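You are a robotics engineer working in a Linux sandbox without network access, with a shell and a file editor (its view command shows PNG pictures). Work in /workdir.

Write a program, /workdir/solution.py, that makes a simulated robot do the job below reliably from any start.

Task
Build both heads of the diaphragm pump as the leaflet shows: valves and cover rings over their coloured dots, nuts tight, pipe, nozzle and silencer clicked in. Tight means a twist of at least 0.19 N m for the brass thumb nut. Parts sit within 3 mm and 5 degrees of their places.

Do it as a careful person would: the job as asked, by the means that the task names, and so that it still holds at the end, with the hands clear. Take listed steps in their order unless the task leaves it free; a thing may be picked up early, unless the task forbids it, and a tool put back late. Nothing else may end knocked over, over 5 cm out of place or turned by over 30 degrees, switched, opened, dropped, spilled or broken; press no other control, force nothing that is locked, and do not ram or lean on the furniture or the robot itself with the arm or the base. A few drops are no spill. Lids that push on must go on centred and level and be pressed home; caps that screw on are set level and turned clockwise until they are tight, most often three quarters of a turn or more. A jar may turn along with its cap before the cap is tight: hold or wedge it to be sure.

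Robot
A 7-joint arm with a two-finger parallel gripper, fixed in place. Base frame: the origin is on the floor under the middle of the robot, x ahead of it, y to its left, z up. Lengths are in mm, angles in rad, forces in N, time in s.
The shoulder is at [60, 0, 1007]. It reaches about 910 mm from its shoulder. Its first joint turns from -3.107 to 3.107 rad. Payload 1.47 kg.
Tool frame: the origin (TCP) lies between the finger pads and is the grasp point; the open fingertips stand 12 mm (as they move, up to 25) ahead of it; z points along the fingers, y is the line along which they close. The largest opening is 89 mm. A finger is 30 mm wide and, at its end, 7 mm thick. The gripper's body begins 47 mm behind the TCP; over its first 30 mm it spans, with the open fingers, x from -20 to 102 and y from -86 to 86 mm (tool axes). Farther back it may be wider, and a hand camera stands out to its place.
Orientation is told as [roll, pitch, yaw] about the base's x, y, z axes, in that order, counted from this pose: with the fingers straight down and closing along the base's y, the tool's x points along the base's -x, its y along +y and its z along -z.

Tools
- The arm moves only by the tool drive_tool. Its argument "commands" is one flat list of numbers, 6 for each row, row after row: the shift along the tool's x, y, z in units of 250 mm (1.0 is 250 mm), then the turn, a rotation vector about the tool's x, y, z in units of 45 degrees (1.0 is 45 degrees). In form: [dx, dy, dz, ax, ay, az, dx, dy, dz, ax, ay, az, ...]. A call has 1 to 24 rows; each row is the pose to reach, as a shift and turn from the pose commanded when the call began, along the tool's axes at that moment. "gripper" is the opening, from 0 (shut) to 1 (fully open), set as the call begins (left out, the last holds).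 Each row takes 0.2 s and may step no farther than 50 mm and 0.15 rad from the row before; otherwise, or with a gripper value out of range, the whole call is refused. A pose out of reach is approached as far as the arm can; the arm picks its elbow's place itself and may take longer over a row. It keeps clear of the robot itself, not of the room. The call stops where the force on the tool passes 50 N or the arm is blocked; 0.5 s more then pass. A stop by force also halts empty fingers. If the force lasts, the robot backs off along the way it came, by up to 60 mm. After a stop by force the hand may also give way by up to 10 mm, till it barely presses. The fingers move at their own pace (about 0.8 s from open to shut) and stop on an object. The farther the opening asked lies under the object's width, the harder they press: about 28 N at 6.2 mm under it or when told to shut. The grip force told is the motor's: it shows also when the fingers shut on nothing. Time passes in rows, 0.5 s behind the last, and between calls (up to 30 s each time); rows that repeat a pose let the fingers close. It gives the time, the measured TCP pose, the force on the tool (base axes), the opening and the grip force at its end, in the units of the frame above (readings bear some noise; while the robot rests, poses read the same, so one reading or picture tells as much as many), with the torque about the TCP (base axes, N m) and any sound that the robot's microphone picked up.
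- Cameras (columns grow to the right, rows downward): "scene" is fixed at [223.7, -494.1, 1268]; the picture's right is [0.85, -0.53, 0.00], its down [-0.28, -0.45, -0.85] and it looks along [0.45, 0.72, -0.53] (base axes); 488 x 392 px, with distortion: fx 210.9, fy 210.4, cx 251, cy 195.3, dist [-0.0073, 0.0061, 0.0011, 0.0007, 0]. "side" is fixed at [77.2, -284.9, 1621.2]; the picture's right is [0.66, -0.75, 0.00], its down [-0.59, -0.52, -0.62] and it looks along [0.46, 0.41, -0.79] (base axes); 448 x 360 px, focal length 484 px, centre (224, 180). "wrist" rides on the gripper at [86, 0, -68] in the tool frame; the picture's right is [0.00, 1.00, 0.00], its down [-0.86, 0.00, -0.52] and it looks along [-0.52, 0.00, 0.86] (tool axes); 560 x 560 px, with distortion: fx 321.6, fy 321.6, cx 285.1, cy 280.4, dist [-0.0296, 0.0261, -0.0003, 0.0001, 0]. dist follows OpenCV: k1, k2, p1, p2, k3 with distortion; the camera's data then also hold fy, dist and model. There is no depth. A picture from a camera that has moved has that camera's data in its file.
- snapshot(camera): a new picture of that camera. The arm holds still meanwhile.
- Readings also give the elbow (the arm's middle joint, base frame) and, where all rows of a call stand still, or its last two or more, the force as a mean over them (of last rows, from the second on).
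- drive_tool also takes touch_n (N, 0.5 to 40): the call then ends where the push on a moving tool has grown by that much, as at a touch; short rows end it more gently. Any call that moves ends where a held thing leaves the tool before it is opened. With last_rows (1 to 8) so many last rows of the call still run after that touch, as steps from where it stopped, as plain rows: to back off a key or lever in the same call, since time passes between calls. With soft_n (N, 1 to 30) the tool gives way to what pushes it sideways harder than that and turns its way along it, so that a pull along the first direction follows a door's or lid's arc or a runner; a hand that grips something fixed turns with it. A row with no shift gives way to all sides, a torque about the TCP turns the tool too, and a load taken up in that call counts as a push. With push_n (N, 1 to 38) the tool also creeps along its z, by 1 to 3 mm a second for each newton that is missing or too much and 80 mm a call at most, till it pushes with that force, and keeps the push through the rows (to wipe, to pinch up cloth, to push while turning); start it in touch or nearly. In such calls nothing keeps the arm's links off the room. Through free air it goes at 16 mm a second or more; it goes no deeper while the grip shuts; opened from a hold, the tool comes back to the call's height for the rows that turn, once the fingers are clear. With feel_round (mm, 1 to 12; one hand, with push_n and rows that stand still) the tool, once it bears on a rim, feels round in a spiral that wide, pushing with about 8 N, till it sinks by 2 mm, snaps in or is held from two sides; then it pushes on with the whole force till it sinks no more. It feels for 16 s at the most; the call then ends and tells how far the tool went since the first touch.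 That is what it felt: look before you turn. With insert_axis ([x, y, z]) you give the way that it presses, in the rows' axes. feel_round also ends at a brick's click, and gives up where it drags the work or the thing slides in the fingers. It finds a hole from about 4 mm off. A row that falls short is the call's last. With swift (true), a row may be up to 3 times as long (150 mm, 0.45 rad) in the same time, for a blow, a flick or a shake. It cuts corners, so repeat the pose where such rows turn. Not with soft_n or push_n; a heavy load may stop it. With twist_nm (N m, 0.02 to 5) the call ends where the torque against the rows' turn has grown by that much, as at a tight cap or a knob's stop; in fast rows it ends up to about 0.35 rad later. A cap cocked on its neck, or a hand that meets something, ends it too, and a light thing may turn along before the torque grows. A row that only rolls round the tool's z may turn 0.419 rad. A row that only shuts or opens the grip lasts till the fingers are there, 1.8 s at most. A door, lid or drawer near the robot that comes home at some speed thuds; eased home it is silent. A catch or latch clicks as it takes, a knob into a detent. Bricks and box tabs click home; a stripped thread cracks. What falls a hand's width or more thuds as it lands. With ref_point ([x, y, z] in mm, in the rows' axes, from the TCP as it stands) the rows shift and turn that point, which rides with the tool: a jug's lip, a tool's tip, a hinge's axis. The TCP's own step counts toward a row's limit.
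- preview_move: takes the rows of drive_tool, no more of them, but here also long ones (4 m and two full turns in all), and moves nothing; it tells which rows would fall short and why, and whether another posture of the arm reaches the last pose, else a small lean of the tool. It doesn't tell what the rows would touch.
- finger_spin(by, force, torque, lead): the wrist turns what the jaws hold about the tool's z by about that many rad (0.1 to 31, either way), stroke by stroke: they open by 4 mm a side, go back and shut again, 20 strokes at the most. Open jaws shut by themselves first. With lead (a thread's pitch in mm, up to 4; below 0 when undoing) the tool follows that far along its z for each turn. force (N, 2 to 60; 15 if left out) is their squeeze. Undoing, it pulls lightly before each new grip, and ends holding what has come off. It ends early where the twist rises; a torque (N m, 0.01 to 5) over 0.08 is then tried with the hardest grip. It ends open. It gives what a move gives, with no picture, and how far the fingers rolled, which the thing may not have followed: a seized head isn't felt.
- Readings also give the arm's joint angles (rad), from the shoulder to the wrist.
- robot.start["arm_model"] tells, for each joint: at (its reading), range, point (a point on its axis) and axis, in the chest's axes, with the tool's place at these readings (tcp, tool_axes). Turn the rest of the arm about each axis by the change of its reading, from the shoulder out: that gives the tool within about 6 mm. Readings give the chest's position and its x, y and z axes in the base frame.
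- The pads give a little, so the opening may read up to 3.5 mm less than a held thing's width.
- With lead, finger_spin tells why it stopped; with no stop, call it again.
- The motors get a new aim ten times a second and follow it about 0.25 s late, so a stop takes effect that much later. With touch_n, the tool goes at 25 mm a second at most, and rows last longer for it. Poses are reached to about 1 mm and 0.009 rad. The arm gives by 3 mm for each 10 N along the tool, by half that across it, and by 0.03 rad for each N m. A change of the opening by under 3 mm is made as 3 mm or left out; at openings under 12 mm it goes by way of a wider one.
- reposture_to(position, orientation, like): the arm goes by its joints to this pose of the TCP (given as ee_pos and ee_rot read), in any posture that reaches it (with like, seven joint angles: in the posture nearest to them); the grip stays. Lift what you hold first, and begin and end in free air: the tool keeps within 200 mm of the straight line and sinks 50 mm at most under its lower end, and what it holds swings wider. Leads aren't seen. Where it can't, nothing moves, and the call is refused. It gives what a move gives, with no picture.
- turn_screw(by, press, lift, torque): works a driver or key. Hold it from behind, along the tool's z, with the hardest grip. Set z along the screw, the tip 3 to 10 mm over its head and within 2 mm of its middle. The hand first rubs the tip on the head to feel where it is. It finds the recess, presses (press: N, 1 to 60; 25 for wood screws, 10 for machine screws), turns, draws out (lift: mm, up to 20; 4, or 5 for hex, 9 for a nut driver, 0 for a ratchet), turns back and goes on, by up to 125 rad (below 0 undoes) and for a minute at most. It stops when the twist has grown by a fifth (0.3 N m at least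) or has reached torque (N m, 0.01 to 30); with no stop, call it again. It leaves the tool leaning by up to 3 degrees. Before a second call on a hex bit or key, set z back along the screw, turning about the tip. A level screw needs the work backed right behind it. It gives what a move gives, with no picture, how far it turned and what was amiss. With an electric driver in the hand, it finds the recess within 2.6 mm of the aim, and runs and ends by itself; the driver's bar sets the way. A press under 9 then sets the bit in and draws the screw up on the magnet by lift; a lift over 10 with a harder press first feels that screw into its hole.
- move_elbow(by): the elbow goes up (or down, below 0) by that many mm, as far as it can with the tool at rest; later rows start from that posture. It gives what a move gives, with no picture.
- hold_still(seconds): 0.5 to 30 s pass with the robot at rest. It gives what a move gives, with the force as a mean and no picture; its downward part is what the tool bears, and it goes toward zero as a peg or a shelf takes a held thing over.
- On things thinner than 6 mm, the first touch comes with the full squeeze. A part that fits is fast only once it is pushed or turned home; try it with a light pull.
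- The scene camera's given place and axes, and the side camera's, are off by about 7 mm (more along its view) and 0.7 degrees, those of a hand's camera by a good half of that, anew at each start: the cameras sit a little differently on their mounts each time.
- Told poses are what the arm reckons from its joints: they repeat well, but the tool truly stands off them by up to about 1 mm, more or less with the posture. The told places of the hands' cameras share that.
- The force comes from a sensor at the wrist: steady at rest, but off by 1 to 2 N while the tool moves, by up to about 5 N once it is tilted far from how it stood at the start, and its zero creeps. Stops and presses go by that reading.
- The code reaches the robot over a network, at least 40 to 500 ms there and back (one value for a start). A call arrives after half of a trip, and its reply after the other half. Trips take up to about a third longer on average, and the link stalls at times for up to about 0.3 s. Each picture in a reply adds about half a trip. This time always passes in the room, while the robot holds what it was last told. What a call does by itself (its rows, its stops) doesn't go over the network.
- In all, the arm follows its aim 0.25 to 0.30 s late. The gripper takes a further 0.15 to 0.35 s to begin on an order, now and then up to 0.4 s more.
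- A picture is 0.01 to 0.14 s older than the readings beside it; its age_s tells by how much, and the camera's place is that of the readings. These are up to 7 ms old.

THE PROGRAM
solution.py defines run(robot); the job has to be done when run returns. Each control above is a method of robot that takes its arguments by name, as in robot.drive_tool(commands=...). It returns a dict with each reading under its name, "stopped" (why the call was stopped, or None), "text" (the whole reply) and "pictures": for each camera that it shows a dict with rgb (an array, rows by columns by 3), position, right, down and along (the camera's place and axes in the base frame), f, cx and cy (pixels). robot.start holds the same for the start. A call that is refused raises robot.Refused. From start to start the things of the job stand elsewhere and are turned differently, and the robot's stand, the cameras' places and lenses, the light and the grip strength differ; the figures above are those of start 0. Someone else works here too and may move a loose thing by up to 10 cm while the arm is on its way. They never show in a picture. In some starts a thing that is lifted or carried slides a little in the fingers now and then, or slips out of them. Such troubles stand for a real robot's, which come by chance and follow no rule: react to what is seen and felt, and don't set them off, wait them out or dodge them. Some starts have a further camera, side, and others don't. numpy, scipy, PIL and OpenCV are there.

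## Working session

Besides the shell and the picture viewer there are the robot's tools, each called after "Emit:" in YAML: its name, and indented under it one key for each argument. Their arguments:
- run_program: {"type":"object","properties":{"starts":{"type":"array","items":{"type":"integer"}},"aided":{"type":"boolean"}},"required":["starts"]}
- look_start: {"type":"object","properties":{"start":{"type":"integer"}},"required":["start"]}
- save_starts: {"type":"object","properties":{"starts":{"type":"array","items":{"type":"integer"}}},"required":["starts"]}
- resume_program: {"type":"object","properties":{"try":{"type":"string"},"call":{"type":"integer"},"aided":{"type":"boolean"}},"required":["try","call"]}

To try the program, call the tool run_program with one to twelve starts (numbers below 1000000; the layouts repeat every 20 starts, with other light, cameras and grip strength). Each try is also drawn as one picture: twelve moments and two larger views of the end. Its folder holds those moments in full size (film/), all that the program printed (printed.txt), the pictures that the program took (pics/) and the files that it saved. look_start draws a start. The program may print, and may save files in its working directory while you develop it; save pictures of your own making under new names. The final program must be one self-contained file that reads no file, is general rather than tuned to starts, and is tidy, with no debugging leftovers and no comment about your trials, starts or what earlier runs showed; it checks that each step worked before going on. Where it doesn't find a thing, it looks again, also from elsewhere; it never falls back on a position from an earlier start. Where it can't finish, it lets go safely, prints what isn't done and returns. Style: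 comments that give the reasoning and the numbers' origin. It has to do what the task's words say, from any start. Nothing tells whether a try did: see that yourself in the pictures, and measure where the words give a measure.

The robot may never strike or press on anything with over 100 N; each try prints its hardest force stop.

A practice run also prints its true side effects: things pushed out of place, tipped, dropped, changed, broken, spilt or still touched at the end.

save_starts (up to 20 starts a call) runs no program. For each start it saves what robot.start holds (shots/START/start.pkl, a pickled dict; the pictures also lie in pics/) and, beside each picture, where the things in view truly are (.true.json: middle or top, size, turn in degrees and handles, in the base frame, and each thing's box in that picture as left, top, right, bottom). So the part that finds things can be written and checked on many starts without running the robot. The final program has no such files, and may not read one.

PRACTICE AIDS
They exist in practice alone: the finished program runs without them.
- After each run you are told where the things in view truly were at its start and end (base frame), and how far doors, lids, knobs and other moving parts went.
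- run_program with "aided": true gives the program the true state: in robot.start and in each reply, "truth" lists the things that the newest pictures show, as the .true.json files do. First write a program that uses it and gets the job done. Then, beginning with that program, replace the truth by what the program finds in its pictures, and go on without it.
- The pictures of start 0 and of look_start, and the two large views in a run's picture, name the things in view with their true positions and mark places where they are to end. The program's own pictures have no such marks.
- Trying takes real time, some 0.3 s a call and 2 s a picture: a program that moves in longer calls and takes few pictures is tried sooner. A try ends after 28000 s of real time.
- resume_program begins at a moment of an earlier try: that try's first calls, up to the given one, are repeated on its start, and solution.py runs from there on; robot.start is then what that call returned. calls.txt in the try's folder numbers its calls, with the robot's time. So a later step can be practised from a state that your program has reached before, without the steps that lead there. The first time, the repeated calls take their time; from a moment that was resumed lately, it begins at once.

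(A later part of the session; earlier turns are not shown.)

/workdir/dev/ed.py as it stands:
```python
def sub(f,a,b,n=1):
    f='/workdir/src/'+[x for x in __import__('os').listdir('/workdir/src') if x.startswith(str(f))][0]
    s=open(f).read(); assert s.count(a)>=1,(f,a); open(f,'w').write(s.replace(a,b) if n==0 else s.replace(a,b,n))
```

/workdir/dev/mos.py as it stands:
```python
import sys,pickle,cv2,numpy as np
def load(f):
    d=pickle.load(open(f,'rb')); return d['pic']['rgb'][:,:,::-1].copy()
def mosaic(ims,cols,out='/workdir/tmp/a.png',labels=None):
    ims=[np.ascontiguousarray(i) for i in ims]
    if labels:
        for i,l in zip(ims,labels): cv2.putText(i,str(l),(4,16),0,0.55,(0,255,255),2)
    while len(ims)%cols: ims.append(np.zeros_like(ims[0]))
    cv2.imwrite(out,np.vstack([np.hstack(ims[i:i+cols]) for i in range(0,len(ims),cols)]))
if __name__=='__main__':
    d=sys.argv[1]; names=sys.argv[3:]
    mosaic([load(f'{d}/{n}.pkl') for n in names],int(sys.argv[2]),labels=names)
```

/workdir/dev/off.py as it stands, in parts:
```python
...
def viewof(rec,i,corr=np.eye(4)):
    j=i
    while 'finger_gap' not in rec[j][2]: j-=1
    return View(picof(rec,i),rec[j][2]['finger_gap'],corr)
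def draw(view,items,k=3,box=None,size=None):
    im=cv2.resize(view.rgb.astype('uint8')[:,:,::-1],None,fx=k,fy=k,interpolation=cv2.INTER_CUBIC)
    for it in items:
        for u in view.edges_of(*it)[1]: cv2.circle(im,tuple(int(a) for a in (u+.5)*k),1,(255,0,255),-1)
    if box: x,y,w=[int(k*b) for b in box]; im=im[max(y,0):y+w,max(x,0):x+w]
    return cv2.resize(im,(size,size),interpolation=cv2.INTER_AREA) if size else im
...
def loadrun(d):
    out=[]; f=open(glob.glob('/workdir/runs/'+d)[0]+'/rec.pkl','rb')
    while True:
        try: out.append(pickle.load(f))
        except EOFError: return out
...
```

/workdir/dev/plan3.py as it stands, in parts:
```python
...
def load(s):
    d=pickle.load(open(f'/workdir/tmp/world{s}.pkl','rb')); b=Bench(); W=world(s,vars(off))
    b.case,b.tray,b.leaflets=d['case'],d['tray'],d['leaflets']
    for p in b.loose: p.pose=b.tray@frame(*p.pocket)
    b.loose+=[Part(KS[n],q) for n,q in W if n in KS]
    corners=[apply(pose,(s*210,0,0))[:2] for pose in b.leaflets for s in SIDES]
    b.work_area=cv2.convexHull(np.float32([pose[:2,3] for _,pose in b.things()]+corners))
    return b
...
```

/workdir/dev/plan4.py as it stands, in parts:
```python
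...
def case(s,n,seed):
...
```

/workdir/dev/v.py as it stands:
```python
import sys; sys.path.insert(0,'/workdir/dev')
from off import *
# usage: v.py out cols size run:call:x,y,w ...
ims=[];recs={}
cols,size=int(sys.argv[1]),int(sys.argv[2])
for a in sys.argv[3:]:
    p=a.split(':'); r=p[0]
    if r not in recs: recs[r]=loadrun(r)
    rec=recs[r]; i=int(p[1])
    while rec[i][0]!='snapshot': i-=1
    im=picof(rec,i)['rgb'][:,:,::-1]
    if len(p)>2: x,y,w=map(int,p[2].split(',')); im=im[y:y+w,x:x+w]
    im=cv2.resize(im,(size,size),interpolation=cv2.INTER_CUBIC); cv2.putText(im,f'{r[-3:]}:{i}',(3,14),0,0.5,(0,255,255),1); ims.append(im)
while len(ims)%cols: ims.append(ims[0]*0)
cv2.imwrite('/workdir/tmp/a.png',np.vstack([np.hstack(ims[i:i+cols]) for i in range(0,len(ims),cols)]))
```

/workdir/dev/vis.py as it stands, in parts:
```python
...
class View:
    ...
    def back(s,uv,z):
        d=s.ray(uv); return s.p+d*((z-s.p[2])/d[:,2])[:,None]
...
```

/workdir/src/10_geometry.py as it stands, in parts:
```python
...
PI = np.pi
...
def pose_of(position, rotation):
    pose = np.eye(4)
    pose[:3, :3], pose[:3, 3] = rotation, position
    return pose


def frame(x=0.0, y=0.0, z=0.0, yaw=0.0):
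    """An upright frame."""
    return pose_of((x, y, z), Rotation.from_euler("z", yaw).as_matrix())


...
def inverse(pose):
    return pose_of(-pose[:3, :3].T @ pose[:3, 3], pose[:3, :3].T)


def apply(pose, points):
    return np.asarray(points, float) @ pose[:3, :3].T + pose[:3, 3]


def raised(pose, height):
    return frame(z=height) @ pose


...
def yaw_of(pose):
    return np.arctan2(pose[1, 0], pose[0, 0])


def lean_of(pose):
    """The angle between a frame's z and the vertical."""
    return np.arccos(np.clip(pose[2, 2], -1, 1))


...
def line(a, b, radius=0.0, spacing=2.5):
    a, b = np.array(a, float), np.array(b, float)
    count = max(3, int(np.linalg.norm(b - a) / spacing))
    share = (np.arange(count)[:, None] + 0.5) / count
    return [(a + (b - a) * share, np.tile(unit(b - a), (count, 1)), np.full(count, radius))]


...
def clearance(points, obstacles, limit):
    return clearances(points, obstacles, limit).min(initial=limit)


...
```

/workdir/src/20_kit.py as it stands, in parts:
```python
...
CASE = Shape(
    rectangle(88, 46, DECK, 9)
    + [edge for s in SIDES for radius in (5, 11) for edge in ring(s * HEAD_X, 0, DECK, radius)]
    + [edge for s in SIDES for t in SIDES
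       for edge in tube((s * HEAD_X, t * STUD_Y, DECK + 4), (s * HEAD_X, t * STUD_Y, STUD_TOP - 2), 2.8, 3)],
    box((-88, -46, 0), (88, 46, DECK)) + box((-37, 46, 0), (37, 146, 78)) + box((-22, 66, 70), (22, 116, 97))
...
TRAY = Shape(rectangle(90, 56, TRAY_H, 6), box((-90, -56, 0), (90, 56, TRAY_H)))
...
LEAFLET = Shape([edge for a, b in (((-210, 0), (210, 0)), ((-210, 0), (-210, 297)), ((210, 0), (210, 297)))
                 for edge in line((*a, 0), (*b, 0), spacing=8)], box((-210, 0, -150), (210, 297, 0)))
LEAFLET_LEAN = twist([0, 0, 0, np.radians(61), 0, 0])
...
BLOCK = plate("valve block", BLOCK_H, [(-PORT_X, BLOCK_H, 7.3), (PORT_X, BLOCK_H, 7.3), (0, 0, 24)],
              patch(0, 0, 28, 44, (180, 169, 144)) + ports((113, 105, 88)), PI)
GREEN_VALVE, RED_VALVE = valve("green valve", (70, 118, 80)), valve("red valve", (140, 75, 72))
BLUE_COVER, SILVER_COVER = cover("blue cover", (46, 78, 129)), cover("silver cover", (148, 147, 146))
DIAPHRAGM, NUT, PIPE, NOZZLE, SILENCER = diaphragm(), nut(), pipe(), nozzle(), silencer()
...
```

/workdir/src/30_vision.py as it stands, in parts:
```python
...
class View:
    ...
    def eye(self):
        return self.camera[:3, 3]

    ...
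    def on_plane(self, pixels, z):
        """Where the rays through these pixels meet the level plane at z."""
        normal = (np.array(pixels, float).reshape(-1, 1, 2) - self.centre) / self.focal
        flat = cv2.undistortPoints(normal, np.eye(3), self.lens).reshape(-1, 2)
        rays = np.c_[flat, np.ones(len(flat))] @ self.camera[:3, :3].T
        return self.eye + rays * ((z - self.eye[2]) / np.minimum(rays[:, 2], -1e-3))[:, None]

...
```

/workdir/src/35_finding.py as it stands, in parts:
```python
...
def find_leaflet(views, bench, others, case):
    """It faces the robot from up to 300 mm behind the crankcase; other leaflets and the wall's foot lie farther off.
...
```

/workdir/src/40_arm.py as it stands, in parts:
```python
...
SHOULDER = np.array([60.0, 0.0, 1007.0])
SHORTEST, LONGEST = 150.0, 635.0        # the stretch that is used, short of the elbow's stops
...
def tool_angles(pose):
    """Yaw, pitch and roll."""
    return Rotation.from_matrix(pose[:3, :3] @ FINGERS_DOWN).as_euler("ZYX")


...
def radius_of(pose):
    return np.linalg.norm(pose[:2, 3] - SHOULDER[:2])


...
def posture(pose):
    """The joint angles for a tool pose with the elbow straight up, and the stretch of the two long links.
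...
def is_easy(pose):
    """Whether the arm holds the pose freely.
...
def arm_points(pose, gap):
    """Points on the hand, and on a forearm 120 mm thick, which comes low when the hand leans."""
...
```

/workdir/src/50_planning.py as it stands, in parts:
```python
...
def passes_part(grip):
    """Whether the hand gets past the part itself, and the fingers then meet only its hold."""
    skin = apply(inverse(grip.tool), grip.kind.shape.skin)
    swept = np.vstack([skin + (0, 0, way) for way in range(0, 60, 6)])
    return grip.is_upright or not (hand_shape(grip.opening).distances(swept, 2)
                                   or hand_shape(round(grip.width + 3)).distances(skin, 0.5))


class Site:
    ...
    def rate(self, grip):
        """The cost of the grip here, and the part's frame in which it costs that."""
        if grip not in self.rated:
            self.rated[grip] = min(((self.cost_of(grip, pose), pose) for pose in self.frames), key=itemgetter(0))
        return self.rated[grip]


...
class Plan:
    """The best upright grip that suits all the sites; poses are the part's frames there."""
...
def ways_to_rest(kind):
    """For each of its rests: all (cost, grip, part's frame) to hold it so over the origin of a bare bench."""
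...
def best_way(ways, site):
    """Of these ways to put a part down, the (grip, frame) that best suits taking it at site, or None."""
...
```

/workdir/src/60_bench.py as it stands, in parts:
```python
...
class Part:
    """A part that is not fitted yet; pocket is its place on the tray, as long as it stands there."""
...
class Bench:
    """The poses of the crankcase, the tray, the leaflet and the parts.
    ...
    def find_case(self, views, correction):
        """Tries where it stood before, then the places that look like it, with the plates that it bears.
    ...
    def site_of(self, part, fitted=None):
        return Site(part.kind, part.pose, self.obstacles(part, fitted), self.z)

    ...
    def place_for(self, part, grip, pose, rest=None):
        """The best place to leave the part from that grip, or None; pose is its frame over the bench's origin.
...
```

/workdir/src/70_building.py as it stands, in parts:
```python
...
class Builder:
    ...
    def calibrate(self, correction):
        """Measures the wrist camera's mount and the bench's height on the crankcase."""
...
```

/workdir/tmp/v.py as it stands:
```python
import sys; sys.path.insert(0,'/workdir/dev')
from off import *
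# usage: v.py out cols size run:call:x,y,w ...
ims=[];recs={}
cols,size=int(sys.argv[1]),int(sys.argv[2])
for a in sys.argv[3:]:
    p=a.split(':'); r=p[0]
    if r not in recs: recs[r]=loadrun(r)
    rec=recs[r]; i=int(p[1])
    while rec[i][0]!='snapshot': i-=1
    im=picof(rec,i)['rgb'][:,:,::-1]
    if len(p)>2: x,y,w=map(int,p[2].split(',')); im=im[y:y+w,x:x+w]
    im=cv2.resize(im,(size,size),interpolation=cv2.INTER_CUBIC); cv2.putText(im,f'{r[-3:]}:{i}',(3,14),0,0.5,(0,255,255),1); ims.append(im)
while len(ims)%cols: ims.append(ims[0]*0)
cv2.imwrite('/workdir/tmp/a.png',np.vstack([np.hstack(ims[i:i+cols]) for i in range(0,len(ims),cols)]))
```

```bash
cd /workdir && cat dev/truth.py dev/worlds.py; cat > dev/t18.py <<'E'
import sys,time; sys.path.insert(0,'/workdir/dev')
from plan3 import *
im=np.full((1000,1400,3),255,np.uint8)
def px(p): return (int(700+p[0]*1.1),int(300-p[1]*1.1))
col={'thumb nut':(0,160,220),'green valve':(0,160,0),'red valve':(0,0,220),'valve block':(120,120,120),'blue cover':(255,0,0),'silver cover':(0,0,0)}
for s in range(20):
    b=load(s); L=b.leaflets[0]; F=frame(*L[:2,3],0,yaw_of(L)); back=inverse(F)
    rs=[]
    for p in b.loose:
        if p.pocket is None:
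            cv2.circle(im,px(apply(back,p.pose[:3,3])),4,col[p.kind.name],-1); rs.append((round(radius_of(p.pose)),p.kind.name[:5]))
    for T,hx,hy,c in ((b.tray,90,56,(200,200,200)),(b.case,88,46,(255,180,180))):
        cv2.polylines(im,[np.array([px(apply(back@T,(a*hx,bb*hy,0))) for a,bb in ((1,1),(1,-1),(-1,-1),(-1,1))])],True,c)
    cv2.circle(im,px(apply(back,SHOULDER)),7,(200,0,200),2)
    rs.sort(); print(s,'leaflet',L[:2,3].round(),round(np.degrees(yaw_of(L))),'shoulder in leaflet',apply(back,SHOULDER)[:2].round(),'case r',round(radius_of(b.case)),'tray r',round(radius_of(b.tray)),rs[0],rs[-2:])
cv2.line(im,px((-210,0)),px((210,0)),(0,0,0),2)
cv2.imwrite('tmp/a.png',im)
E
python3 dev/t18.py
```

```text
import json,glob,numpy as np
def truth(s):
    T={}
    for f in glob.glob(f'/workdir/shots/{s}/pics/*.true.json'):
        for t in json.load(open(f))['things']:
            T[(t['name'],tuple(t['centre']))]=t
    return list(T.values())
def world(s,G):
    frame=G['frame']; out=[]
    for t in truth(s%20):
        n=t['name']; x,y,_=t['centre']; p=frame(x,y,720,np.radians(t['yaw']))
        if 'pump' in n: out.append(('case',p@frame(0,-50)))
        elif 'pipe' in n: out.append(('tray',p@frame(-21,27)))
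        elif 'diaph' in n: continue
        else: out.append(({'cream':'block','blue':'blue','silver':'silver','green':'green','red':'red','brass':'nut'}[n.split()[0]],p))
    return out
import sys,time; sys.path.insert(0,'/workdir/dev')
import off
from off import *
from truth import world
SH={'valve block':'block','blue cover':'blue','silver cover':'silver','green valve':'green','red valve':'red','thumb nut':'nut'}
def load(s):
    d=pickle.load(open(f'/workdir/tmp/world{s}.pkl','rb')); b=Bench()
    b.case,b.tray,b.leaflets,b.work_area=d['case'],d['tray'],d['leaflets'],d['area']
    for p in b.loose: p.pose=b.tray@frame(*p.pocket)
    K={k.name:k for k in (GREEN_VALVE,RED_VALVE,NUT,BLOCK,BLUE_COVER,SILVER_COVER)}
    b.loose+=[Part(K[n],p) for n,p in d['parts']]
    return b
if __name__=='__main__':
  for s in map(int,sys.argv[1:]):
    t0=time.time(); V=survey_views(s+20)[:8]; b=Bench(); b.find_case(V,np.eye(4)); b.find_tray(V); b.find_parts(V)
    W=world(s,vars(off)); err=[]
    for p in b.loose:
        if p.pocket is None: err.append(min([apart(p.pose,q) for n,q in W if n==SH[p.kind.name]],default=-1))
    print(s,'lost',[p.kind.name for p in b.lost],'leaf',len(b.leaflets),'max err',np.round(sorted(err)[-2:],1),'tray',[round(apart(b.tray,q),1) for n,q in W if n=='tray'],round(time.time()-t0),flush=True)
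    pickle.dump(dict(case=b.case,tray=b.tray,leaflets=b.leaflets,area=b.work_area,parts=[(p.kind.name,p.pose) for p in b.loose if p.pocket is None]),open(f'/workdir/tmp/world{s}.pkl','wb'))
0 leaflet [752. 149.] -89 shoulder in leaflet [ 138. -694.] case r 481 tray r 641 (319, 'thumb') [(707, 'green'), (819, 'thumb')]
1 leaflet [ 615. -102.] -94 shoulder in leaflet [ -68. -560.] case r 424 tray r 481 (227, 'red v') [(568, 'thumb'), (642, 'thumb')]
2 leaflet [ 695. -100.] -100 shoulder in leaflet [  13. -643.] case r 430 tray r 547 (255, 'green') [(513, 'silve'), (618, 'blue ')]
3 leaflet [715.  87.] -89 shoulder in leaflet [  70. -657.] case r 450 tray r 560 (341, 'valve') [(653, 'thumb'), (767, 'red v')]
4 leaflet [640.  -4.] -87 shoulder in leaflet [ -39. -578.] case r 394 tray r 512 (237, 'thumb') [(624, 'thumb'), (726, 'red v')]
5 leaflet [750. 157.] -91 shoulder in leaflet [ 165. -688.] case r 493 tray r 644 (367, 'valve') [(607, 'thumb'), (737, 'thumb')]
6 leaflet [768. -63.] -76 shoulder in leaflet [-235. -670.] case r 557 tray r 584 (350, 'green') [(607, 'silve'), (643, 'blue ')]
7 leaflet [735.  82.] -88 shoulder in leaflet [  58. -677.] case r 493 tray r 660 (331, 'green') [(623, 'green'), (764, 'red v')]
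8 leaflet [700.  37.] -79 shoulder in leaflet [ -81. -636.] case r 374 tray r 534 (309, 'valve') [(579, 'red v'), (619, 'blue ')]
9 leaflet [ 896. -294.] -90 shoulder in leaflet [-297. -835.] case r 444 tray r 493 (214, 'valve') [(543, 'thumb'), (631, 'thumb')]
10 leaflet [720.  -6.] -81 shoulder in leaflet [-112. -650.] case r 445 tray r 503 (300, 'green') [(614, 'thumb'), (641, 'blue ')]
11 leaflet [786. -47.] -88 shoulder in leaflet [ -79. -723.] case r 595 tray r 593 (402, 'green') [(667, 'thumb'), (697, 'red v')]
12 leaflet [768.  68.] -96 shoulder in leaflet [ 137. -698.] case r 569 tray r 616 (367, 'valve') [(764, 'green'), (803, 'thumb')]
13 leaflet [705.  -9.] -97 shoulder in leaflet [  66. -642.] case r 475 tray r 546 (324, 'red v') [(615, 'blue '), (685, 'green')]
14 leaflet [709. -20.] -94 shoulder in leaflet [  26. -649.] case r 509 tray r 511 (258, 'green') [(562, 'silve'), (662, 'blue ')]
15 leaflet [767. -52.] -92 shoulder in leaflet [ -25. -708.] case r 487 tray r 573 (304, 'green') [(708, 'red v'), (776, 'thumb')]
16 leaflet [817. -40.] -88 shoulder in leaflet [ -71. -754.] case r 510 tray r 639 (391, 'red v') [(784, 'thumb'), (836, 'thumb')]
17 leaflet [ 755. -132.] -98 shoulder in leaflet [ -39. -706.] case r 500 tray r 567 (324, 'thumb') [(606, 'blue '), (637, 'thumb')]
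18 leaflet [738. 458.] -43 shoulder in leaflet [-180. -799.] case r 639 tray r 659 (451, 'red v') [(758, 'thumb'), (798, 'silve')]
19 leaflet [769.   3.] -101 shoulder in leaflet [ 133. -696.] case r 500 tray r 554 (333, 'red v') [(592, 'red v'), (611, 'blue ')]
```

View /workdir/tmp/a.png

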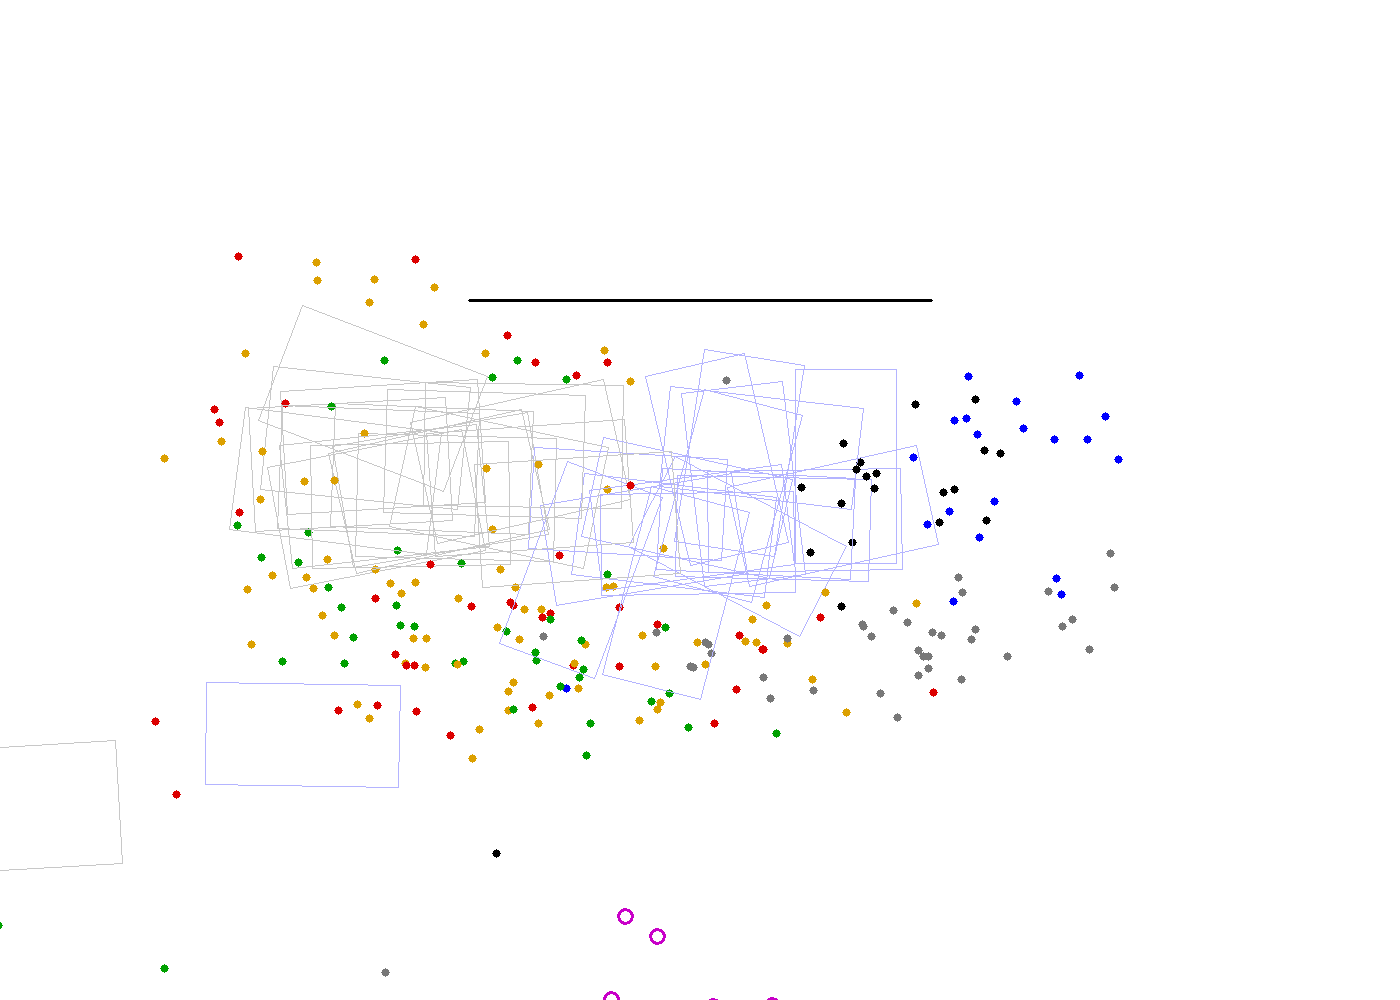

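```bash
cd /workdir && python3 dev/worlds.py 9 && cat > dev/t19.py <<'E'
import sys,time; sys.path.insert(0,'/workdir/dev')
from plan3 import *
R=[]
for s in range(20):
    b=load(s)
    for p in b.loose:
        if p.pocket is None and not p.kind.is_plate:
            pt=raised(p.pose,5)[None,:3,3]
            R.append((radius_of(p.pose),clearance(pt,[(TRAY,b.tray)],500),clearance(pt,[(CASE,b.case)],500),clearance(pt,[(LEAFLET,b.leaflets[0])],500),s,*apply(inverse(frame(*b.leaflets[0][:2,3],0,yaw_of(b.leaflets[0]))),p.pose[:3,3])[:2]))
R=np.array(R)
for i,n in enumerate(['radius','tray','case','leaflet']):
    o=np.argsort(R[:,i]*(-1 if i==0 else 1))[:8]; print(n); print(R[o].round())
E
python3 dev/t19.py
```

```text
9 lost ['valve block', 'valve block'] leaf 1 max err [2.1 2.1] tray [np.float64(1.5)] 41
radius
[[ 836.  131.  291.  138.   16. -348.   35.]
 [ 819.  123.  311.   90.    0. -300.   -2.]
 [ 803.  109.  233.   32.   12. -242.   11.]
 [ 784.   57.  308.  209.   16. -413.  -49.]
 [ 776.  150.  271.   86.   15. -296.   19.]
 [ 767.  159.  308.   49.    3. -259.   37.]
 [ 764.   74.  304.  158.   12. -335.  -96.]
 [ 764.   49.  350.  252.    7. -441.  -99.]]
tray
[[ 623.   34.  248.  257.    7. -356. -211.]
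 [ 594.   35.  318.  253.    6. -437. -111.]
 [ 453.   36.  127.  232.   13. -127. -232.]
 [ 651.   36.  261.  294.   16. -420. -205.]
 [ 467.   36.  182.  245.   13. -181. -245.]
 [ 399.   38.   33.  209.    4. -188. -209.]
 [ 525.   38.  203.  260.   11. -295. -245.]
 [ 392.   39.  156.  237.    1. -275. -228.]]
case
[[ 425.   53.   27.  148.    9.  -45. -148.]
 [ 641.   43.   28.  168.   18.  -63. -168.]
 [ 399.   38.   33.  209.    4. -188. -209.]
 [ 368.  261.   34.  278.    2.   60. -278.]
 [ 503.   52.   41.  226.    5.  -33. -226.]
 [ 423.  192.   42.  279.    6.  -73. -279.]
 [ 403.  206.   43.  289.    5.  110. -289.]
 [ 424.  202.   44.  291.   17.   48. -291.]]
leaflet
[[ 803.  109.  233.   32.   12. -242.   11.]
 [ 697.   68.   87.   33.   11. -175.  -32.]
 [ 758.   44.  109.   46.   18.  -86.  -46.]
 [ 568.   52.  167.   47.    1. -251.  -23.]
 [ 767.  159.  308.   49.    3. -259.   37.]
 [ 607.   64.  141.   49.   10. -195.  -49.]
 [ 707.   48.  168.   55.    0. -166.  -55.]
 [ 595.   78.  107.   57.   10. -150.  -56.]]
```

```bash
cd /workdir && for d in runs/027_*; do echo $d $(grep -m1 "\] map" $d/log.txt | grep -o "('" | wc -l) $(awk '/PART|ASIDE/{exit} /EXAMINED/{print}' $d/log.txt | cut -c1-120); done; awk '/PART|ASIDE/{exit} /candidate|find |case\?/{print}' runs/027_start189/log.txt | cut -c1-150; cat dev/surv4.py
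```

```text
runs/027_start180 12
runs/027_start181 12
runs/027_start182 12
runs/027_start188 12
runs/027_start189 12
runs/027_start192 12
runs/027_start193 12
runs/027_start194 12
runs/027_start196 12
runs/027_start197 12
runs/027_start198 12
runs/027_start199 12
[26]    case? [500.  68.] 93.483 0.893 [-1.95 -1.27  2.42]
[53]    candidate [434.34 319.18] -86.761 1.618
[53]   find blue cover
[53]    candidate [ 543.01 -175.24] -96.507 1.71
[53]   find silver cover
[53]    candidate [ 393.5  -111.86] -87.507 1.636
[53]   find valve block
[53]    candidate [243.73 108.33] 5.65 1.749
[53]    candidate [284.02 -11.54] 52.576 1.748
[53]   find thumb nut
[53]    candidate [534.26 415.75] 0.0 1.843
[53]    candidate [243.39 508.84] 0.0 1.759
[53]    candidate [223.12 293.89] -0.0 1.75
[53]    candidate [282.97 366.3 ] -0.0 1.726
[53]   find green valve
[53]    candidate [286.79 189.78] 0.0 1.591
[53]    candidate [325.   341.47] -0.0 1.541
[53]   find red valve
[53]    candidate [445.44 177.88] -0.0 1.66
[53]    candidate [511.34 198.44] -0.0 1.637
import sys; sys.path.insert(0,'/workdir/dev')
from surv import *
KS={BLOCK:'block',BLUE_COVER:'blue',SILVER_COVER:'silver',GREEN_VALVE:'green',RED_VALVE:'red',NUT:'nut'}
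for name,s,d in list(surveys())[int(sys.argv[1])::2]:
    if int(name[:3])<15: continue
    r=prepared(name,s,d)
    if not r: continue
    b,views=r; merits=[]; off.log=lambda *a: merits.append(a[-1]) if 'candidate' in a[0] else 0
    try: b.find_tray(views)
    except Trouble as e: print(s,e); continue
    tm=merits[0]; b.find_parts(views); W=world(s,vars(off))
    bad=[(p.kind.name,p.pose[:2,3].round()) for p in b.loose if p.pocket is None and min(apart(p.pose,q) for n,q in W if n==KS[p.kind])>6]
    print(s%20,s,f'tray {tm:.2f}@{apart(b.tray,b.case):.0f}',b.leaflets[0][:2,3].round() if b.leaflets else 'NO LEAFLET',bad or '',[p.kind.name for p in b.lost] or '',flush=True)
```

```bash
cd /workdir && cat > dev/far1.py <<'E'
import sys,time; sys.path.insert(0,'/workdir/dev')
from plan3 import *
def sample_case(seed):
    rng=np.random.default_rng(seed); s=int(rng.integers(20)); b=load(s); b.loose=[p for p in b.loose if p.pocket is not None and p.kind is not DIAPHRAGM]
    kind=(NUT,RED_VALVE)[int(rng.integers(2))]; b.fitted=sum(b.steps,[])[:13 if kind is NUT else 6]
    L=b.leaflets[0]; F=frame(*L[:2,3],b.z,yaw_of(L))
    for _ in range(3000):
        xy=rng.uniform((-470,-150),(-30,45)); pose=F@frame(*xy); pt=raised(pose,5)[None,:3,3]
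        if xy[1]>-30 and xy[0]>-230: continue
        if radius_of(pose)<850 and clearance(pt,[(TRAY,b.tray)],99)>34 and clearance(pt,[(CASE,b.case)],99)>27 and clearance(pt,[(LEAFLET,L)],99)>30: break
    part=Part(kind,frame(*pose[:3,3])); b.loose.append(part); return s,b,part,xy,pt
if __name__=='__main__':
  t00=time.time()
  for seed in range(int(sys.argv[1]),10000):
    if time.time()-t00>float(sys.argv[2]): break
    t0=time.time(); s,b,part,xy,pt=sample_case(seed); site=b.site_of(part)
    plan=Plan([site]); res=f'up {plan.cost:.0f}'
    if not plan.grip:
        res='NONE'
        for rest,ways in enumerate(ways_to_rest(part.kind)):
            w=best_way(ways,site)
            if w: res=f'hold rest{rest} {site.rate(w[0])[0]:.0f} {np.degrees(tool_angles(site.rate(w[0])[1]@w[0].tool)).round()}'; break
    print(seed,s,part.kind.name[:5],xy.round(),'r',round(radius_of(part.pose)),'tray',round(clearance(pt,[(TRAY,b.tray)],999)),'case',round(clearance(pt,[(CASE,b.case)],999)),'leaf',round(clearance(pt,[(LEAFLET,b.leaflets[0])],999)),res,round(time.time()-t0),flush=True)
E
(timeout 560 python3 dev/far1.py 0 300 > tmp/f0.txt &  timeout 560 python3 dev/far1.py 5000 300 > tmp/f1.txt; wait); cat tmp/f0.txt tmp/f1.txt | wc -l;  cat tmp/f0.txt tmp/f1.txt | grep -c hold; cat tmp/f0.txt tmp/f1.txt | grep -v " up " | sort -k8 | cut -c1-140
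```

```text
1402
11
193 12 red v [-359.  -13.] r 845 tray 131 case 339 leaf 150 hold rest0 0 [-165.   40.    0.] 7
320 5 red v [-265.   41.] r 846 tray 116 case 334 leaf 55 hold rest0 1 [180.  52.   0.] 11
5130 11 thumb [-62. -51.] r 673 tray 103 case 36 leaf 51 hold rest0 4 [30.  6.  0.] 74
352 5 thumb [-304.   20.] r 850 tray 109 case 357 leaf 94 NONE 6
671 5 thumb [-331.   -2.] r 847 tray 110 case 371 leaf 121 hold rest0 1 [-165.   46.    0.] 4
457 5 thumb [-259.   43.] r 845 tray 118 case 329 leaf 49 hold rest0 2 [180.  52.   0.] 7
94 0 thumb [-450.  -86.] r 846 tray 125 case 409 leaf 255 hold rest0 2 [-165.   52.    0.] 7
587 18 thumb [-323.   39.] r 850 tray 126 case 346 leaf 113 hold rest0 1 [-150.   52.    0.] 5
1014 11 thumb [-33. -50.] r 674 tray 129 case 36 leaf 51 NONE 104
5386 6 thumb [-45. -78.] r 622 tray 148 case 42 leaf 78 hold rest0 3 [30. 17. -0.] 147
871 0 thumb [-242.   42.] r 829 tray 157 case 287 leaf 32 NONE 6
5298 12 thumb [-409.  -48.] r 848 tray 158 case 383 leaf 204 hold rest0 1 [-120.   52.    0.] 5
5373 19 thumb [-256.   44.] r 836 tray 200 case 326 leaf 46 hold rest0 2 [165.  46.   0.] 8
5293 13 thumb [-432.   42.] r 845 tray 227 case 434 leaf 222 hold rest0 1 [ 15. -39.  -0.] 5
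```

```bash
cd /workdir && cat > dev/t20.py <<'E'
import sys,time; sys.path.insert(0,'/workdir/dev')
from plan3 import *
s=12
b=load(s); parts,fit=pickle.load(open(f'/workdir/tmp/states{s}.pkl','rb'))[13]
K={k.name:k for k in (GREEN_VALVE,RED_VALVE,NUT,BLOCK,BLUE_COVER,SILVER_COVER,PIPE,NOZZLE,SILENCER,DIAPHRAGM)}
b.loose=[Part(K[k],p,q) for k,p,q in parts]; b.fitted=[sum(b.steps,[])[i] for i in fit]
nut=[p for p in b.loose if p.kind is NUT][0]
y0=yaw_of(b.leaflets[0])
for dy,dyaw,yaw in [(0,0,0),(0,1,0),(0,-1,0),(3,0,0),(6,0,0),(6,0,5),(6,0,10),(10,0,0),(10,0,5),(10,0,10)]:
    b.leaflets=[frame(766,67+dy,720.5,y0+np.radians(dyaw))@LEAFLET_LEAN]; b.z=720.5
    nut.pose=frame(802.19,305.73,720.5,np.radians(yaw)); site=b.site_of(nut); t0=time.time(); res=[]
    for rest,ways in enumerate(ways_to_rest(NUT)):
        w=best_way(ways,site)
        if w:
            end=b.place_for(nut,*w,rest)
            res.append((rest,round(w[0].cost,1),round(site.rate(w[0])[0],1),np.degrees(tool_angles(site.rate(w[0])[1]@w[0].tool)).round().tolist(),end is not None))
            if end is not None: break
    print(dy,dyaw,yaw,res,round(time.time()-t0),flush=True)
E
timeout 560 python3 dev/t20.py
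```

```text
0 0 0 [(0, np.float64(11.1), np.float64(5.4), [165.0, 57.0, 0.0], True)] 10
0 1 0 [] 6
0 -1 0 [(0, np.float64(11.0), np.float64(3.3), [165.0, 52.0, 0.0], True)] 10
3 0 0 [] 6
6 0 0 [] 6
6 0 5 [] 6
6 0 10 [] 6
10 0 0 [] 4
10 0 5 [] 5
10 0 10 [] 5
```

```bash
cd /workdir && cat > dev/t21.py <<'E'
import sys,time; sys.path.insert(0,'/workdir/dev')
from plan3 import *
s=12
b=load(s); y0=yaw_of(b.leaflets[0]); b.z=720.5
L=frame(766,70,720.5,y0)@LEAFLET_LEAN
P=frame(802.19,305.73,720.5)
ways=[w for w in ways_to_rest(NUT)[0] if lean_of(w[2])<0.01 and w[1].opening<33 and passes_part(w[1])]
print(len(ways))
import collections
by=collections.defaultdict(list)
for c,g,p in ways:
    a=tool_angles(p@g.tool); by[round(np.degrees(a[1]))].append((g,p,a[0]))
yaws=np.arange(-180,180,7.5)
print('     ',' '.join(f'{y:4.0f}' for y in yaws if abs(y)>110 or -30<y<70))
for pitch in sorted(by):
    if abs(pitch)<20: continue
    row=[]
    for y in yaws:
        if not(abs(y)>110 or -30<y<70): continue
        best=-99; why='   -'
        for g,p,y1 in by[pitch][:12]:
            tool=P@frame(yaw=np.radians(y)-y1)@frame(z=p[2,3])@pose_of((0,0,0),p[:3,:3])@g.tool
            if not is_easy(tool):
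                j,st=posture(tool); why=f'R{st:3.0f}' if st>636 else ' j5 ' if not .3<j[5]<2.6 else ' j4 ' if abs(j[4])>1.7 else ' j6 '; continue
            best=max(best,clearance(arm_points(tool,g.opening),[(LEAFLET,L)],30))
        row.append(f'{best:4.0f}' if best>-99 else why)
    print(f'{pitch:4d} ',' '.join(row),flush=True)
E
timeout 560 python3 dev/t21.py; python3 - <<'E'
import pickle
d=pickle.load(open('/workdir/shots/0/start.pkl','rb')); print([j['range'] for j in d['arm_model']['joints']] if 'joints' in d['arm_model'] else d['arm_model'])
E
```

```text
950
      -180 -172 -165 -158 -150 -142 -135 -128 -120 -112  -22  -15   -8    0    8   15   22   30   38   45   52   60   68  112  120  128  135  142  150  158  165  172
 -45  R917 R924 R929 R930 R929 R924 R917 R906 R893 R878   -2   -5   -4  j5   j5   j5   j5   j5   j5   j5   -14  -23  -32 R752 R775 R799 R821 R842 R861 R879 R894 R907
 -39  R894 R901 R905 R906 R905 R901 R894 R885 R873 R859   -3   -5   -4   -4  j5   j5   j5   j5   j5    -9  -16  -23  -32 R747 R768 R788 R808 R827 R844 R860 R873 R885
 -34  R876 R882 R886 R887 R885 R882 R876 R867 R857 R845 R641   -5   -4   -4   -5  j5   j5   j5    -7  -11  -18  -23 R641 R743 R762 R780 R798 R815 R831 R845 R857 R868
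 -33  R869 R875 R878 R879 R878 R875 R869 R861 R851 R839 R644   -6   -4   -4   -4   -4  j5    -5   -7  -12  -18  -24 R644 R741 R759 R777 R794 R811 R826 R839 R851 R861
 -28  R843 R848 R851 R852 R851 R848 R843 R837 R828 R818 R655 R645   -4   -3   -4   -5  j6    -5   -9  -15  -20 R645 R655 R736 R752 R767 R781 R795 R807 R819 R828 R837
 -26  R837 R842 R844 R845 R844 R841 R837 R830 R822 R813 R657 R648 R641   -4   -5  j6   j6   j6   -11  -17 R641 R649 R658 R735 R750 R764 R778 R791 R803 R813 R823 R831
 -22  R820 R824 R826 R827 R826 R824 R820 R815 R808 R800 R666 R658 R651 R646 R642 R640 R639 R640 R643 R646 R652 R658 R666 R733 R745 R758 R769 R780 R791 R800 R808 R815
  23  R643   -5   -5   -5   -7  -11 R643 R649 R656 R664 R803 R812 R819 R825 R829 R831 R832 R831 R829 R824 R819 R812 R803 R733 R720 R708 R696 R684 R673 R664 R655 R649
  26    -4   -5   -5   -6   -6  -11  -17 R641 R649 R658 R813 R823 R831 R837 R842 R844 R845 R844 R841 R837 R830 R822 R813 R735 R721 R706 R693 R680 R668 R657 R648 R641
  29    -3   -4   -4   -4   -5   -9  -15  -20 R643 R653 R822 R832 R841 R848 R853 R856 R857 R856 R853 R848 R841 R832 R822 R737 R721 R706 R691 R677 R664 R652 R643   -4
  34    -4   -4  j5   j5   j5    -6  -11  -18  -23 R643 R843 R855 R865 R873 R879 R883 R884 R883 R879 R873 R865 R855 R842 R741 R723 R704 R687 R670 R655 R642   -5   -4
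  40    -4  j5   j5   j5   j5   j5    -9  -16  -23  -32 R861 R875 R887 R896 R903 R907 R908 R907 R902 R896 R886 R875 R861 R746 R725 R704 R684 R665 R648   -3   -5   -4
  43   j5   j5   j5   j5   j5   j5    -9  -14  -24  -33 R876 R891 R904 R914 R921 R925 R927 R925 R921 R913 R903 R890 R875 R751 R727 R704 R682 R662 R644   -2   -5   -4
  46   j5   j5   j5   j5   j5   j5   j5   -15  -25  -34 R885 R900 R914 R924 R932 R936 R938 R936 R932 R924 R913 R900 R884 R753 R729 R705 R682 R660 R643   -2   -5   -4
  52   j4   j5   j5   j5   j5   j5   j4   -16  -26  -36 R902 R919 R934 R945 R954 R959 R960 R958 R953 R945 R933 R919 R902 R760 R733 R707 R682 R659 R640   -0   -3   -4
  57   j4   j5   j5   j4   j5   j5   j4   -19  -28  -38 R920 R939 R955 R967 R976 R982 R983 R981 R976 R967 R954 R938 R920 R767 R738 R710 R683 R658 R638    2   -1   -4
  63   j4   j4   j5   j5   j5   j4   j4   j4   -30  -40 R938 R958 R974 R988 R997 R1003 R1005 R1003 R997 R987 R974 R957 R937 R775 R744 R714 R686 R659 R638    2   -1  j4 
  69   j4   j4   j4   j4   j4   j4   j4   j4   j4   -41 R954 R975 R992 R1007 R1017 R1023 R1025 R1023 R1017 R1006 R992 R974 R953 R782 R750 R719 R689 R660 R638    3  j4   j4 
{'at': [1.33116, -0.22113, 0.01553, 2.18445, 0.00367, 1.17653, -1.79839], 'range': [[-3.05433, 3.05433], [-2.02458, 2.05949], [-3.05433, 3.05433], [-0.05236, 3.15905], [-3.05433, 3.05433], [-1.65806, 3.10669], [-3.05433, 3.05433]], 'point': [[60.0, 0.0, 0.0], [60.0, 0.0, 0.0], [44.8, -62.4, 285.9], [56.1, -12.5, 297.4], [133.4, 324.9, 238.0], [133.4, 324.9, 238.0], [150.4, 399.1, 141.1]], 'axis': [[0.0, 0.0, 1.0], [-0.9714, 0.2373, 0.0], [-0.052, -0.213, 0.9757], [-0.9749, 0.2226, -0.0034], [0.207, 0.9004, -0.3826], [-0.9746, 0.224, -0.0001], [0.0004, 0.0016, -1.0]], 'slides': [False, False, False, False, False, False, False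], 'tcp': [150.5, 399.4, -8.7], 'tool_axes': [[-1.0, -0.0016, -0.0004], [-0.0016, 1.0, 0.0016], [0.0004, 0.0016, -1.0]]}
```

```bash
cd /workdir && cat dev/ed.py && python3 - <<'E'
import sys; sys.path.insert(0,'dev')
from ed import sub
sub(40,"SHORTEST, LONGEST = 150.0, 635.0        # the stretch that is used, short of the elbow's stops",
"SHORTEST, LONGEST = 150.0, 635.0        # the usual stretch, short of the folded and the straight arm (649)")
sub(40,"stretch <= LONGEST + 1 and","stretch <= LONGEST + 6 and")
sub(50,"""    return 3 * np.sum(np.exp(-room / 4)) + (posture(tool)[0][6] / 2.7) ** 4 + 3 * hidden""",
"""    joints, stretch = posture(tool)
    return 3 * np.sum(np.exp(-room / 4)) + (joints[6] / 2.7) ** 4 + max(stretch - LONGEST, 0) + 3 * hidden""")
sub(50,"kind.period or PI / 12)]","kind.period or PI / 24)]")
E
sed -i 's/\[(0,0,0),(0,1,0),(0,-1,0),(3,0,0),(6,0,0),(6,0,5),(6,0,10),(10,0,0),(10,0,5),(10,0,10)\]/[(0,0,0),(0,1,0),(0,-1,0),(3,0,0),(3,1,3),(6,0,0),(6,0,3),(6,0,5),(8,0,0),(8,0,3),(10,0,0),(10,0,5)]/' dev/t20.py; timeout 560 python3 dev/t20.py
```

```text
def sub(f,a,b,n=1):
    f='/workdir/src/'+[x for x in __import__('os').listdir('/workdir/src') if x.startswith(str(f))][0]
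    s=open(f).read(); assert s.count(a)>=1,(f,a); open(f,'w').write(s.replace(a,b) if n==0 else s.replace(a,b,n))
0 0 0 [(0, np.float64(10.8), np.float64(3.4), [158.0, 46.0, 0.0], True)] 18
0 1 0 [(0, np.float64(11.1), np.float64(5.3), [157.0, 57.0, -0.0], True)] 17
0 -1 0 [(0, np.float64(5.0), np.float64(2.8), [157.0, 43.0, -0.0], True)] 5
3 0 0 [(0, np.float64(12.0), np.float64(3.8), [157.0, 52.0, -0.0], True)] 17
3 1 3 [(0, np.float64(12.2), np.float64(6.6), [153.0, 57.0, 0.0], True)] 16
6 0 0 [] 12
6 0 3 [] 11
6 0 5 [] 11
8 0 0 [] 10
8 0 3 [] 10
10 0 0 [] 9
10 0 5 [] 9
```

```bash
cd /workdir && sed -i 's/yaws=np.arange(-180,180,7.5)/yaws=np.arange(135,181,3)/; s/766,70/766,73/; s/\[:12\]//; s/st>636/st>641/; s/if abs(pitch)<20/if pitch<35/' dev/t21.py && timeout 560 python3 dev/t21.py; cat dev/v.py >/dev/null; python3 dev/v.py 3 460 027_start192:977 027_start192:986 027_start192:995 027_start192:1003 027_start192:1012 027_start192:1026; grep -E "^\[10(2[0-9]|3[0-5])\]" runs/027_start192/log.txt | cut -c1-200
```

```text
950
       135  138  141  144  147  150  153  156  159  162  165  168  171  174  177  180
  40  R684 R676 R668 R661 R654 R648   -2   -2   -3   -5   -5   -7   -7   -6   -6   -6
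  43  R682 R674 R666 R658 R650 R644   -2   -1   -3   -4   -5   -6   -7   -6   -6  j5 
  46  R682 R673 R665 R657 R649 R643   -2   -1   -1   -3   -4   -5   -6   -6   -6  j5 
  52  R682 R672 R663 R654 R646   -2   -1   -1   -1   -1   -2   -3   -4   -6   -6  j4 
  57  R683 R672 R662 R652 R645   -1   -1   -0   -0    0    0   -1   -3  j4   j4   j4 
  63  R685 R674 R663 R653 R645    1    0    0    0    1    1  j4   j4   j4   j4   j4 
  69  R689 R677 R666 R655 R646    2    2    1    0  j4   j4   j4   j4   j4   j4   j4 
[1020]    swing [766.91 323.59 901.78] [-0.06 -0.05 -0.19] 37.6 [ 0.01  0.   -0.02 -0.    0.02 -0.   -0.01] 2363.7 
[1021]    drive 8 {'touch_n': 6.0} [767.01 323.39 778.68] [ 0.04 -0.25 -0.13] [-0.1 -0.1 -0.1] 37.2 [-0.09  1.01  1.67] 
[1023]     offset [ 0.36 -1.18  1.03 -3.66 -0.6  -2.6 ]
[1023] seen thumb nut [-0.6   0.35  0.   -0.   -0.   -0.  ] 0.93 115 grip [1.57 0.8  0.  ] 37
[1024]    drive 5 {'touch_n': 4.5} [777.11 317.99 766.48] [-0.24  0.1  -0.48] [-0.3 -0.2 -0.1] 37.6 [-0.09  0.94  1.65] 
[1025]    drive 7 {'touch_n': 4.5} [790.91 311.09 751.48] [-0.27 -0.02 -0.52] [-0.4 -0.7  0. ] 37.6 [-0.08  0.83  1.61] 
[1027]     offset [ 0.38 -1.08  0.83 -3.61 -0.77 -2.31]
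[1028]    drive 1 {'gripper': 0.0} [790.81 311.19 751.68] [-0.37  0.08 -0.32] [-0.5 -0.4  0.1] 24.8 [-0.08  0.83  1.61] 
[1028] gripped [ 0.03  0.07  0.38 -0.   -0.    0.  ] 0.909 24.8 [-0.5 -0.4  0.1]
[1030]     offset [ 0.36 -1.    0.83 -2.52 -1.26 -0.98]
[1030] closed [-0.01  0.23  0.   -0.    0.    0.  ] 0.861
[1031]    drive 3 {} [790.91 311.39 757.28] [-0.27  0.28 -0.72] [-0.5 -0.3 -0.7] 24.8 [-0.08  0.84  1.61] 
[1032]    drive 3 {} [791.21 311.39 789.48] [0.03 0.28 0.41] [-0.2 -0.4 -0.3] 24.8 [-0.07  0.89  1.58] 
[1033]    drive 2 {} [791.01 311.19 790.58] [-0.17  0.08 -0.74] [-0.4  0.  -0.4] 24.8 [-0.07  0.89  1.58] 
[1034]    swing [780.01 305.99 790.78] [-0.09 -0.41 -0.55] 24.8 [ 0.    0.   -0.    0.   -0.   -0.    0.01] 2386.7 
[1035]    drive 2 {} [779.91 306.29 792.88] [-0.19 -0.11 -0.38] [-0.4 -0.4 -0.4] 24.8 [-0.    0.95  1.49] 
```

View /workdir/tmp/a.png

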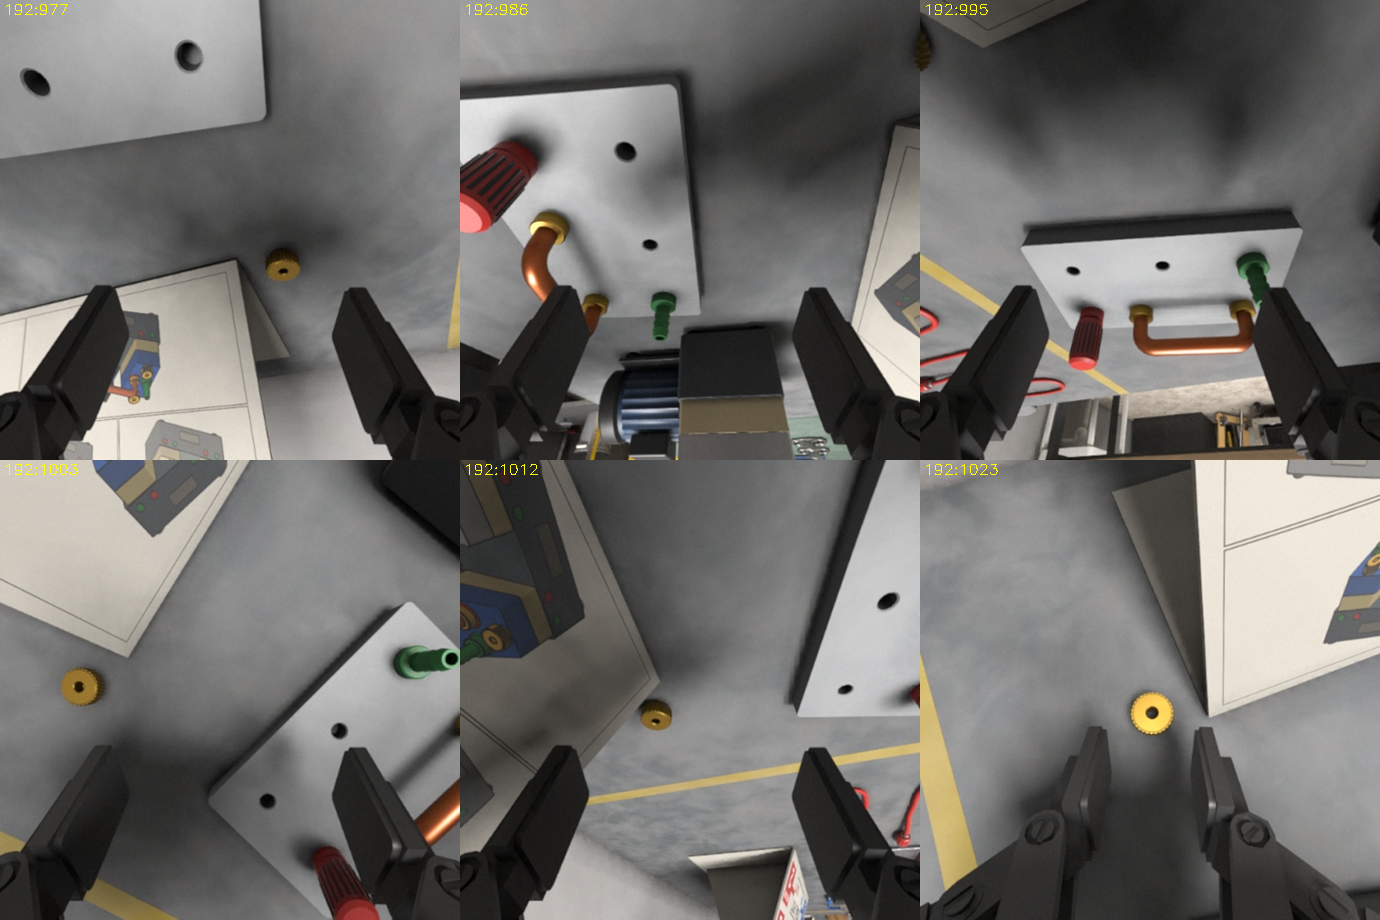

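```bash
cd /workdir && cat > dev/t22.py <<'E'
import sys,time; sys.path.insert(0,'/workdir/dev')
from off import *
rec=loadrun('027_start192')
snaps=[i for i,r in enumerate(rec) if r[0]=='snapshot']
V=[viewof(rec,i) for i in snaps[:13]]
b=Bench(); c=b.find_case(V[:8],np.eye(4)); corr,case,share=calibrate(V[8:13],CASE,b.case,c,20); print(corr[:3,3],case[:3,3],share)
for call,px in ((1023,(1209-920,716-460)),(1003,(128,657-460)),(977,(237,260))):
    i=max(s for s in snaps if s<=call); v=viewof(rec,i,corr)
    p=(np.array(px)+.5)*560/460-.5; print(call,v.on_plane([p],case[2,3]))
for v in V[:8]: v.camera=v.told@corr
b.z=case[2,3]; b.case=case
L=find_leaflet(V[:8],b.z,[(CASE,case)],case)[0]; print(L[:3,3],np.degrees(yaw_of(L)),apply(L,[(-210,0,0),(210,0,0)]))
ims=[draw(v,[(LEAFLET,L)],2,size=700) for v in V[4:8]]
cv2.imwrite('tmp/a.png',np.vstack([np.hstack(ims[:2]),np.hstack(ims[2:])]))
E
timeout 560 python3 dev/t22.py
```

```text
[ 2.79 -0.02  2.62] [628.5  24.8 720.5] 0.86438745
1023 [[786.36 273.63 720.5 ]]
1003 [[787.62 276.14 720.5 ]]
977 [[792.88 274.03 720.5 ]]
[767.4   66.37 720.5 ] -95.52391123892218 [[ 787.62  275.4   720.5 ]
 [ 747.19 -142.65  720.5 ]]
```

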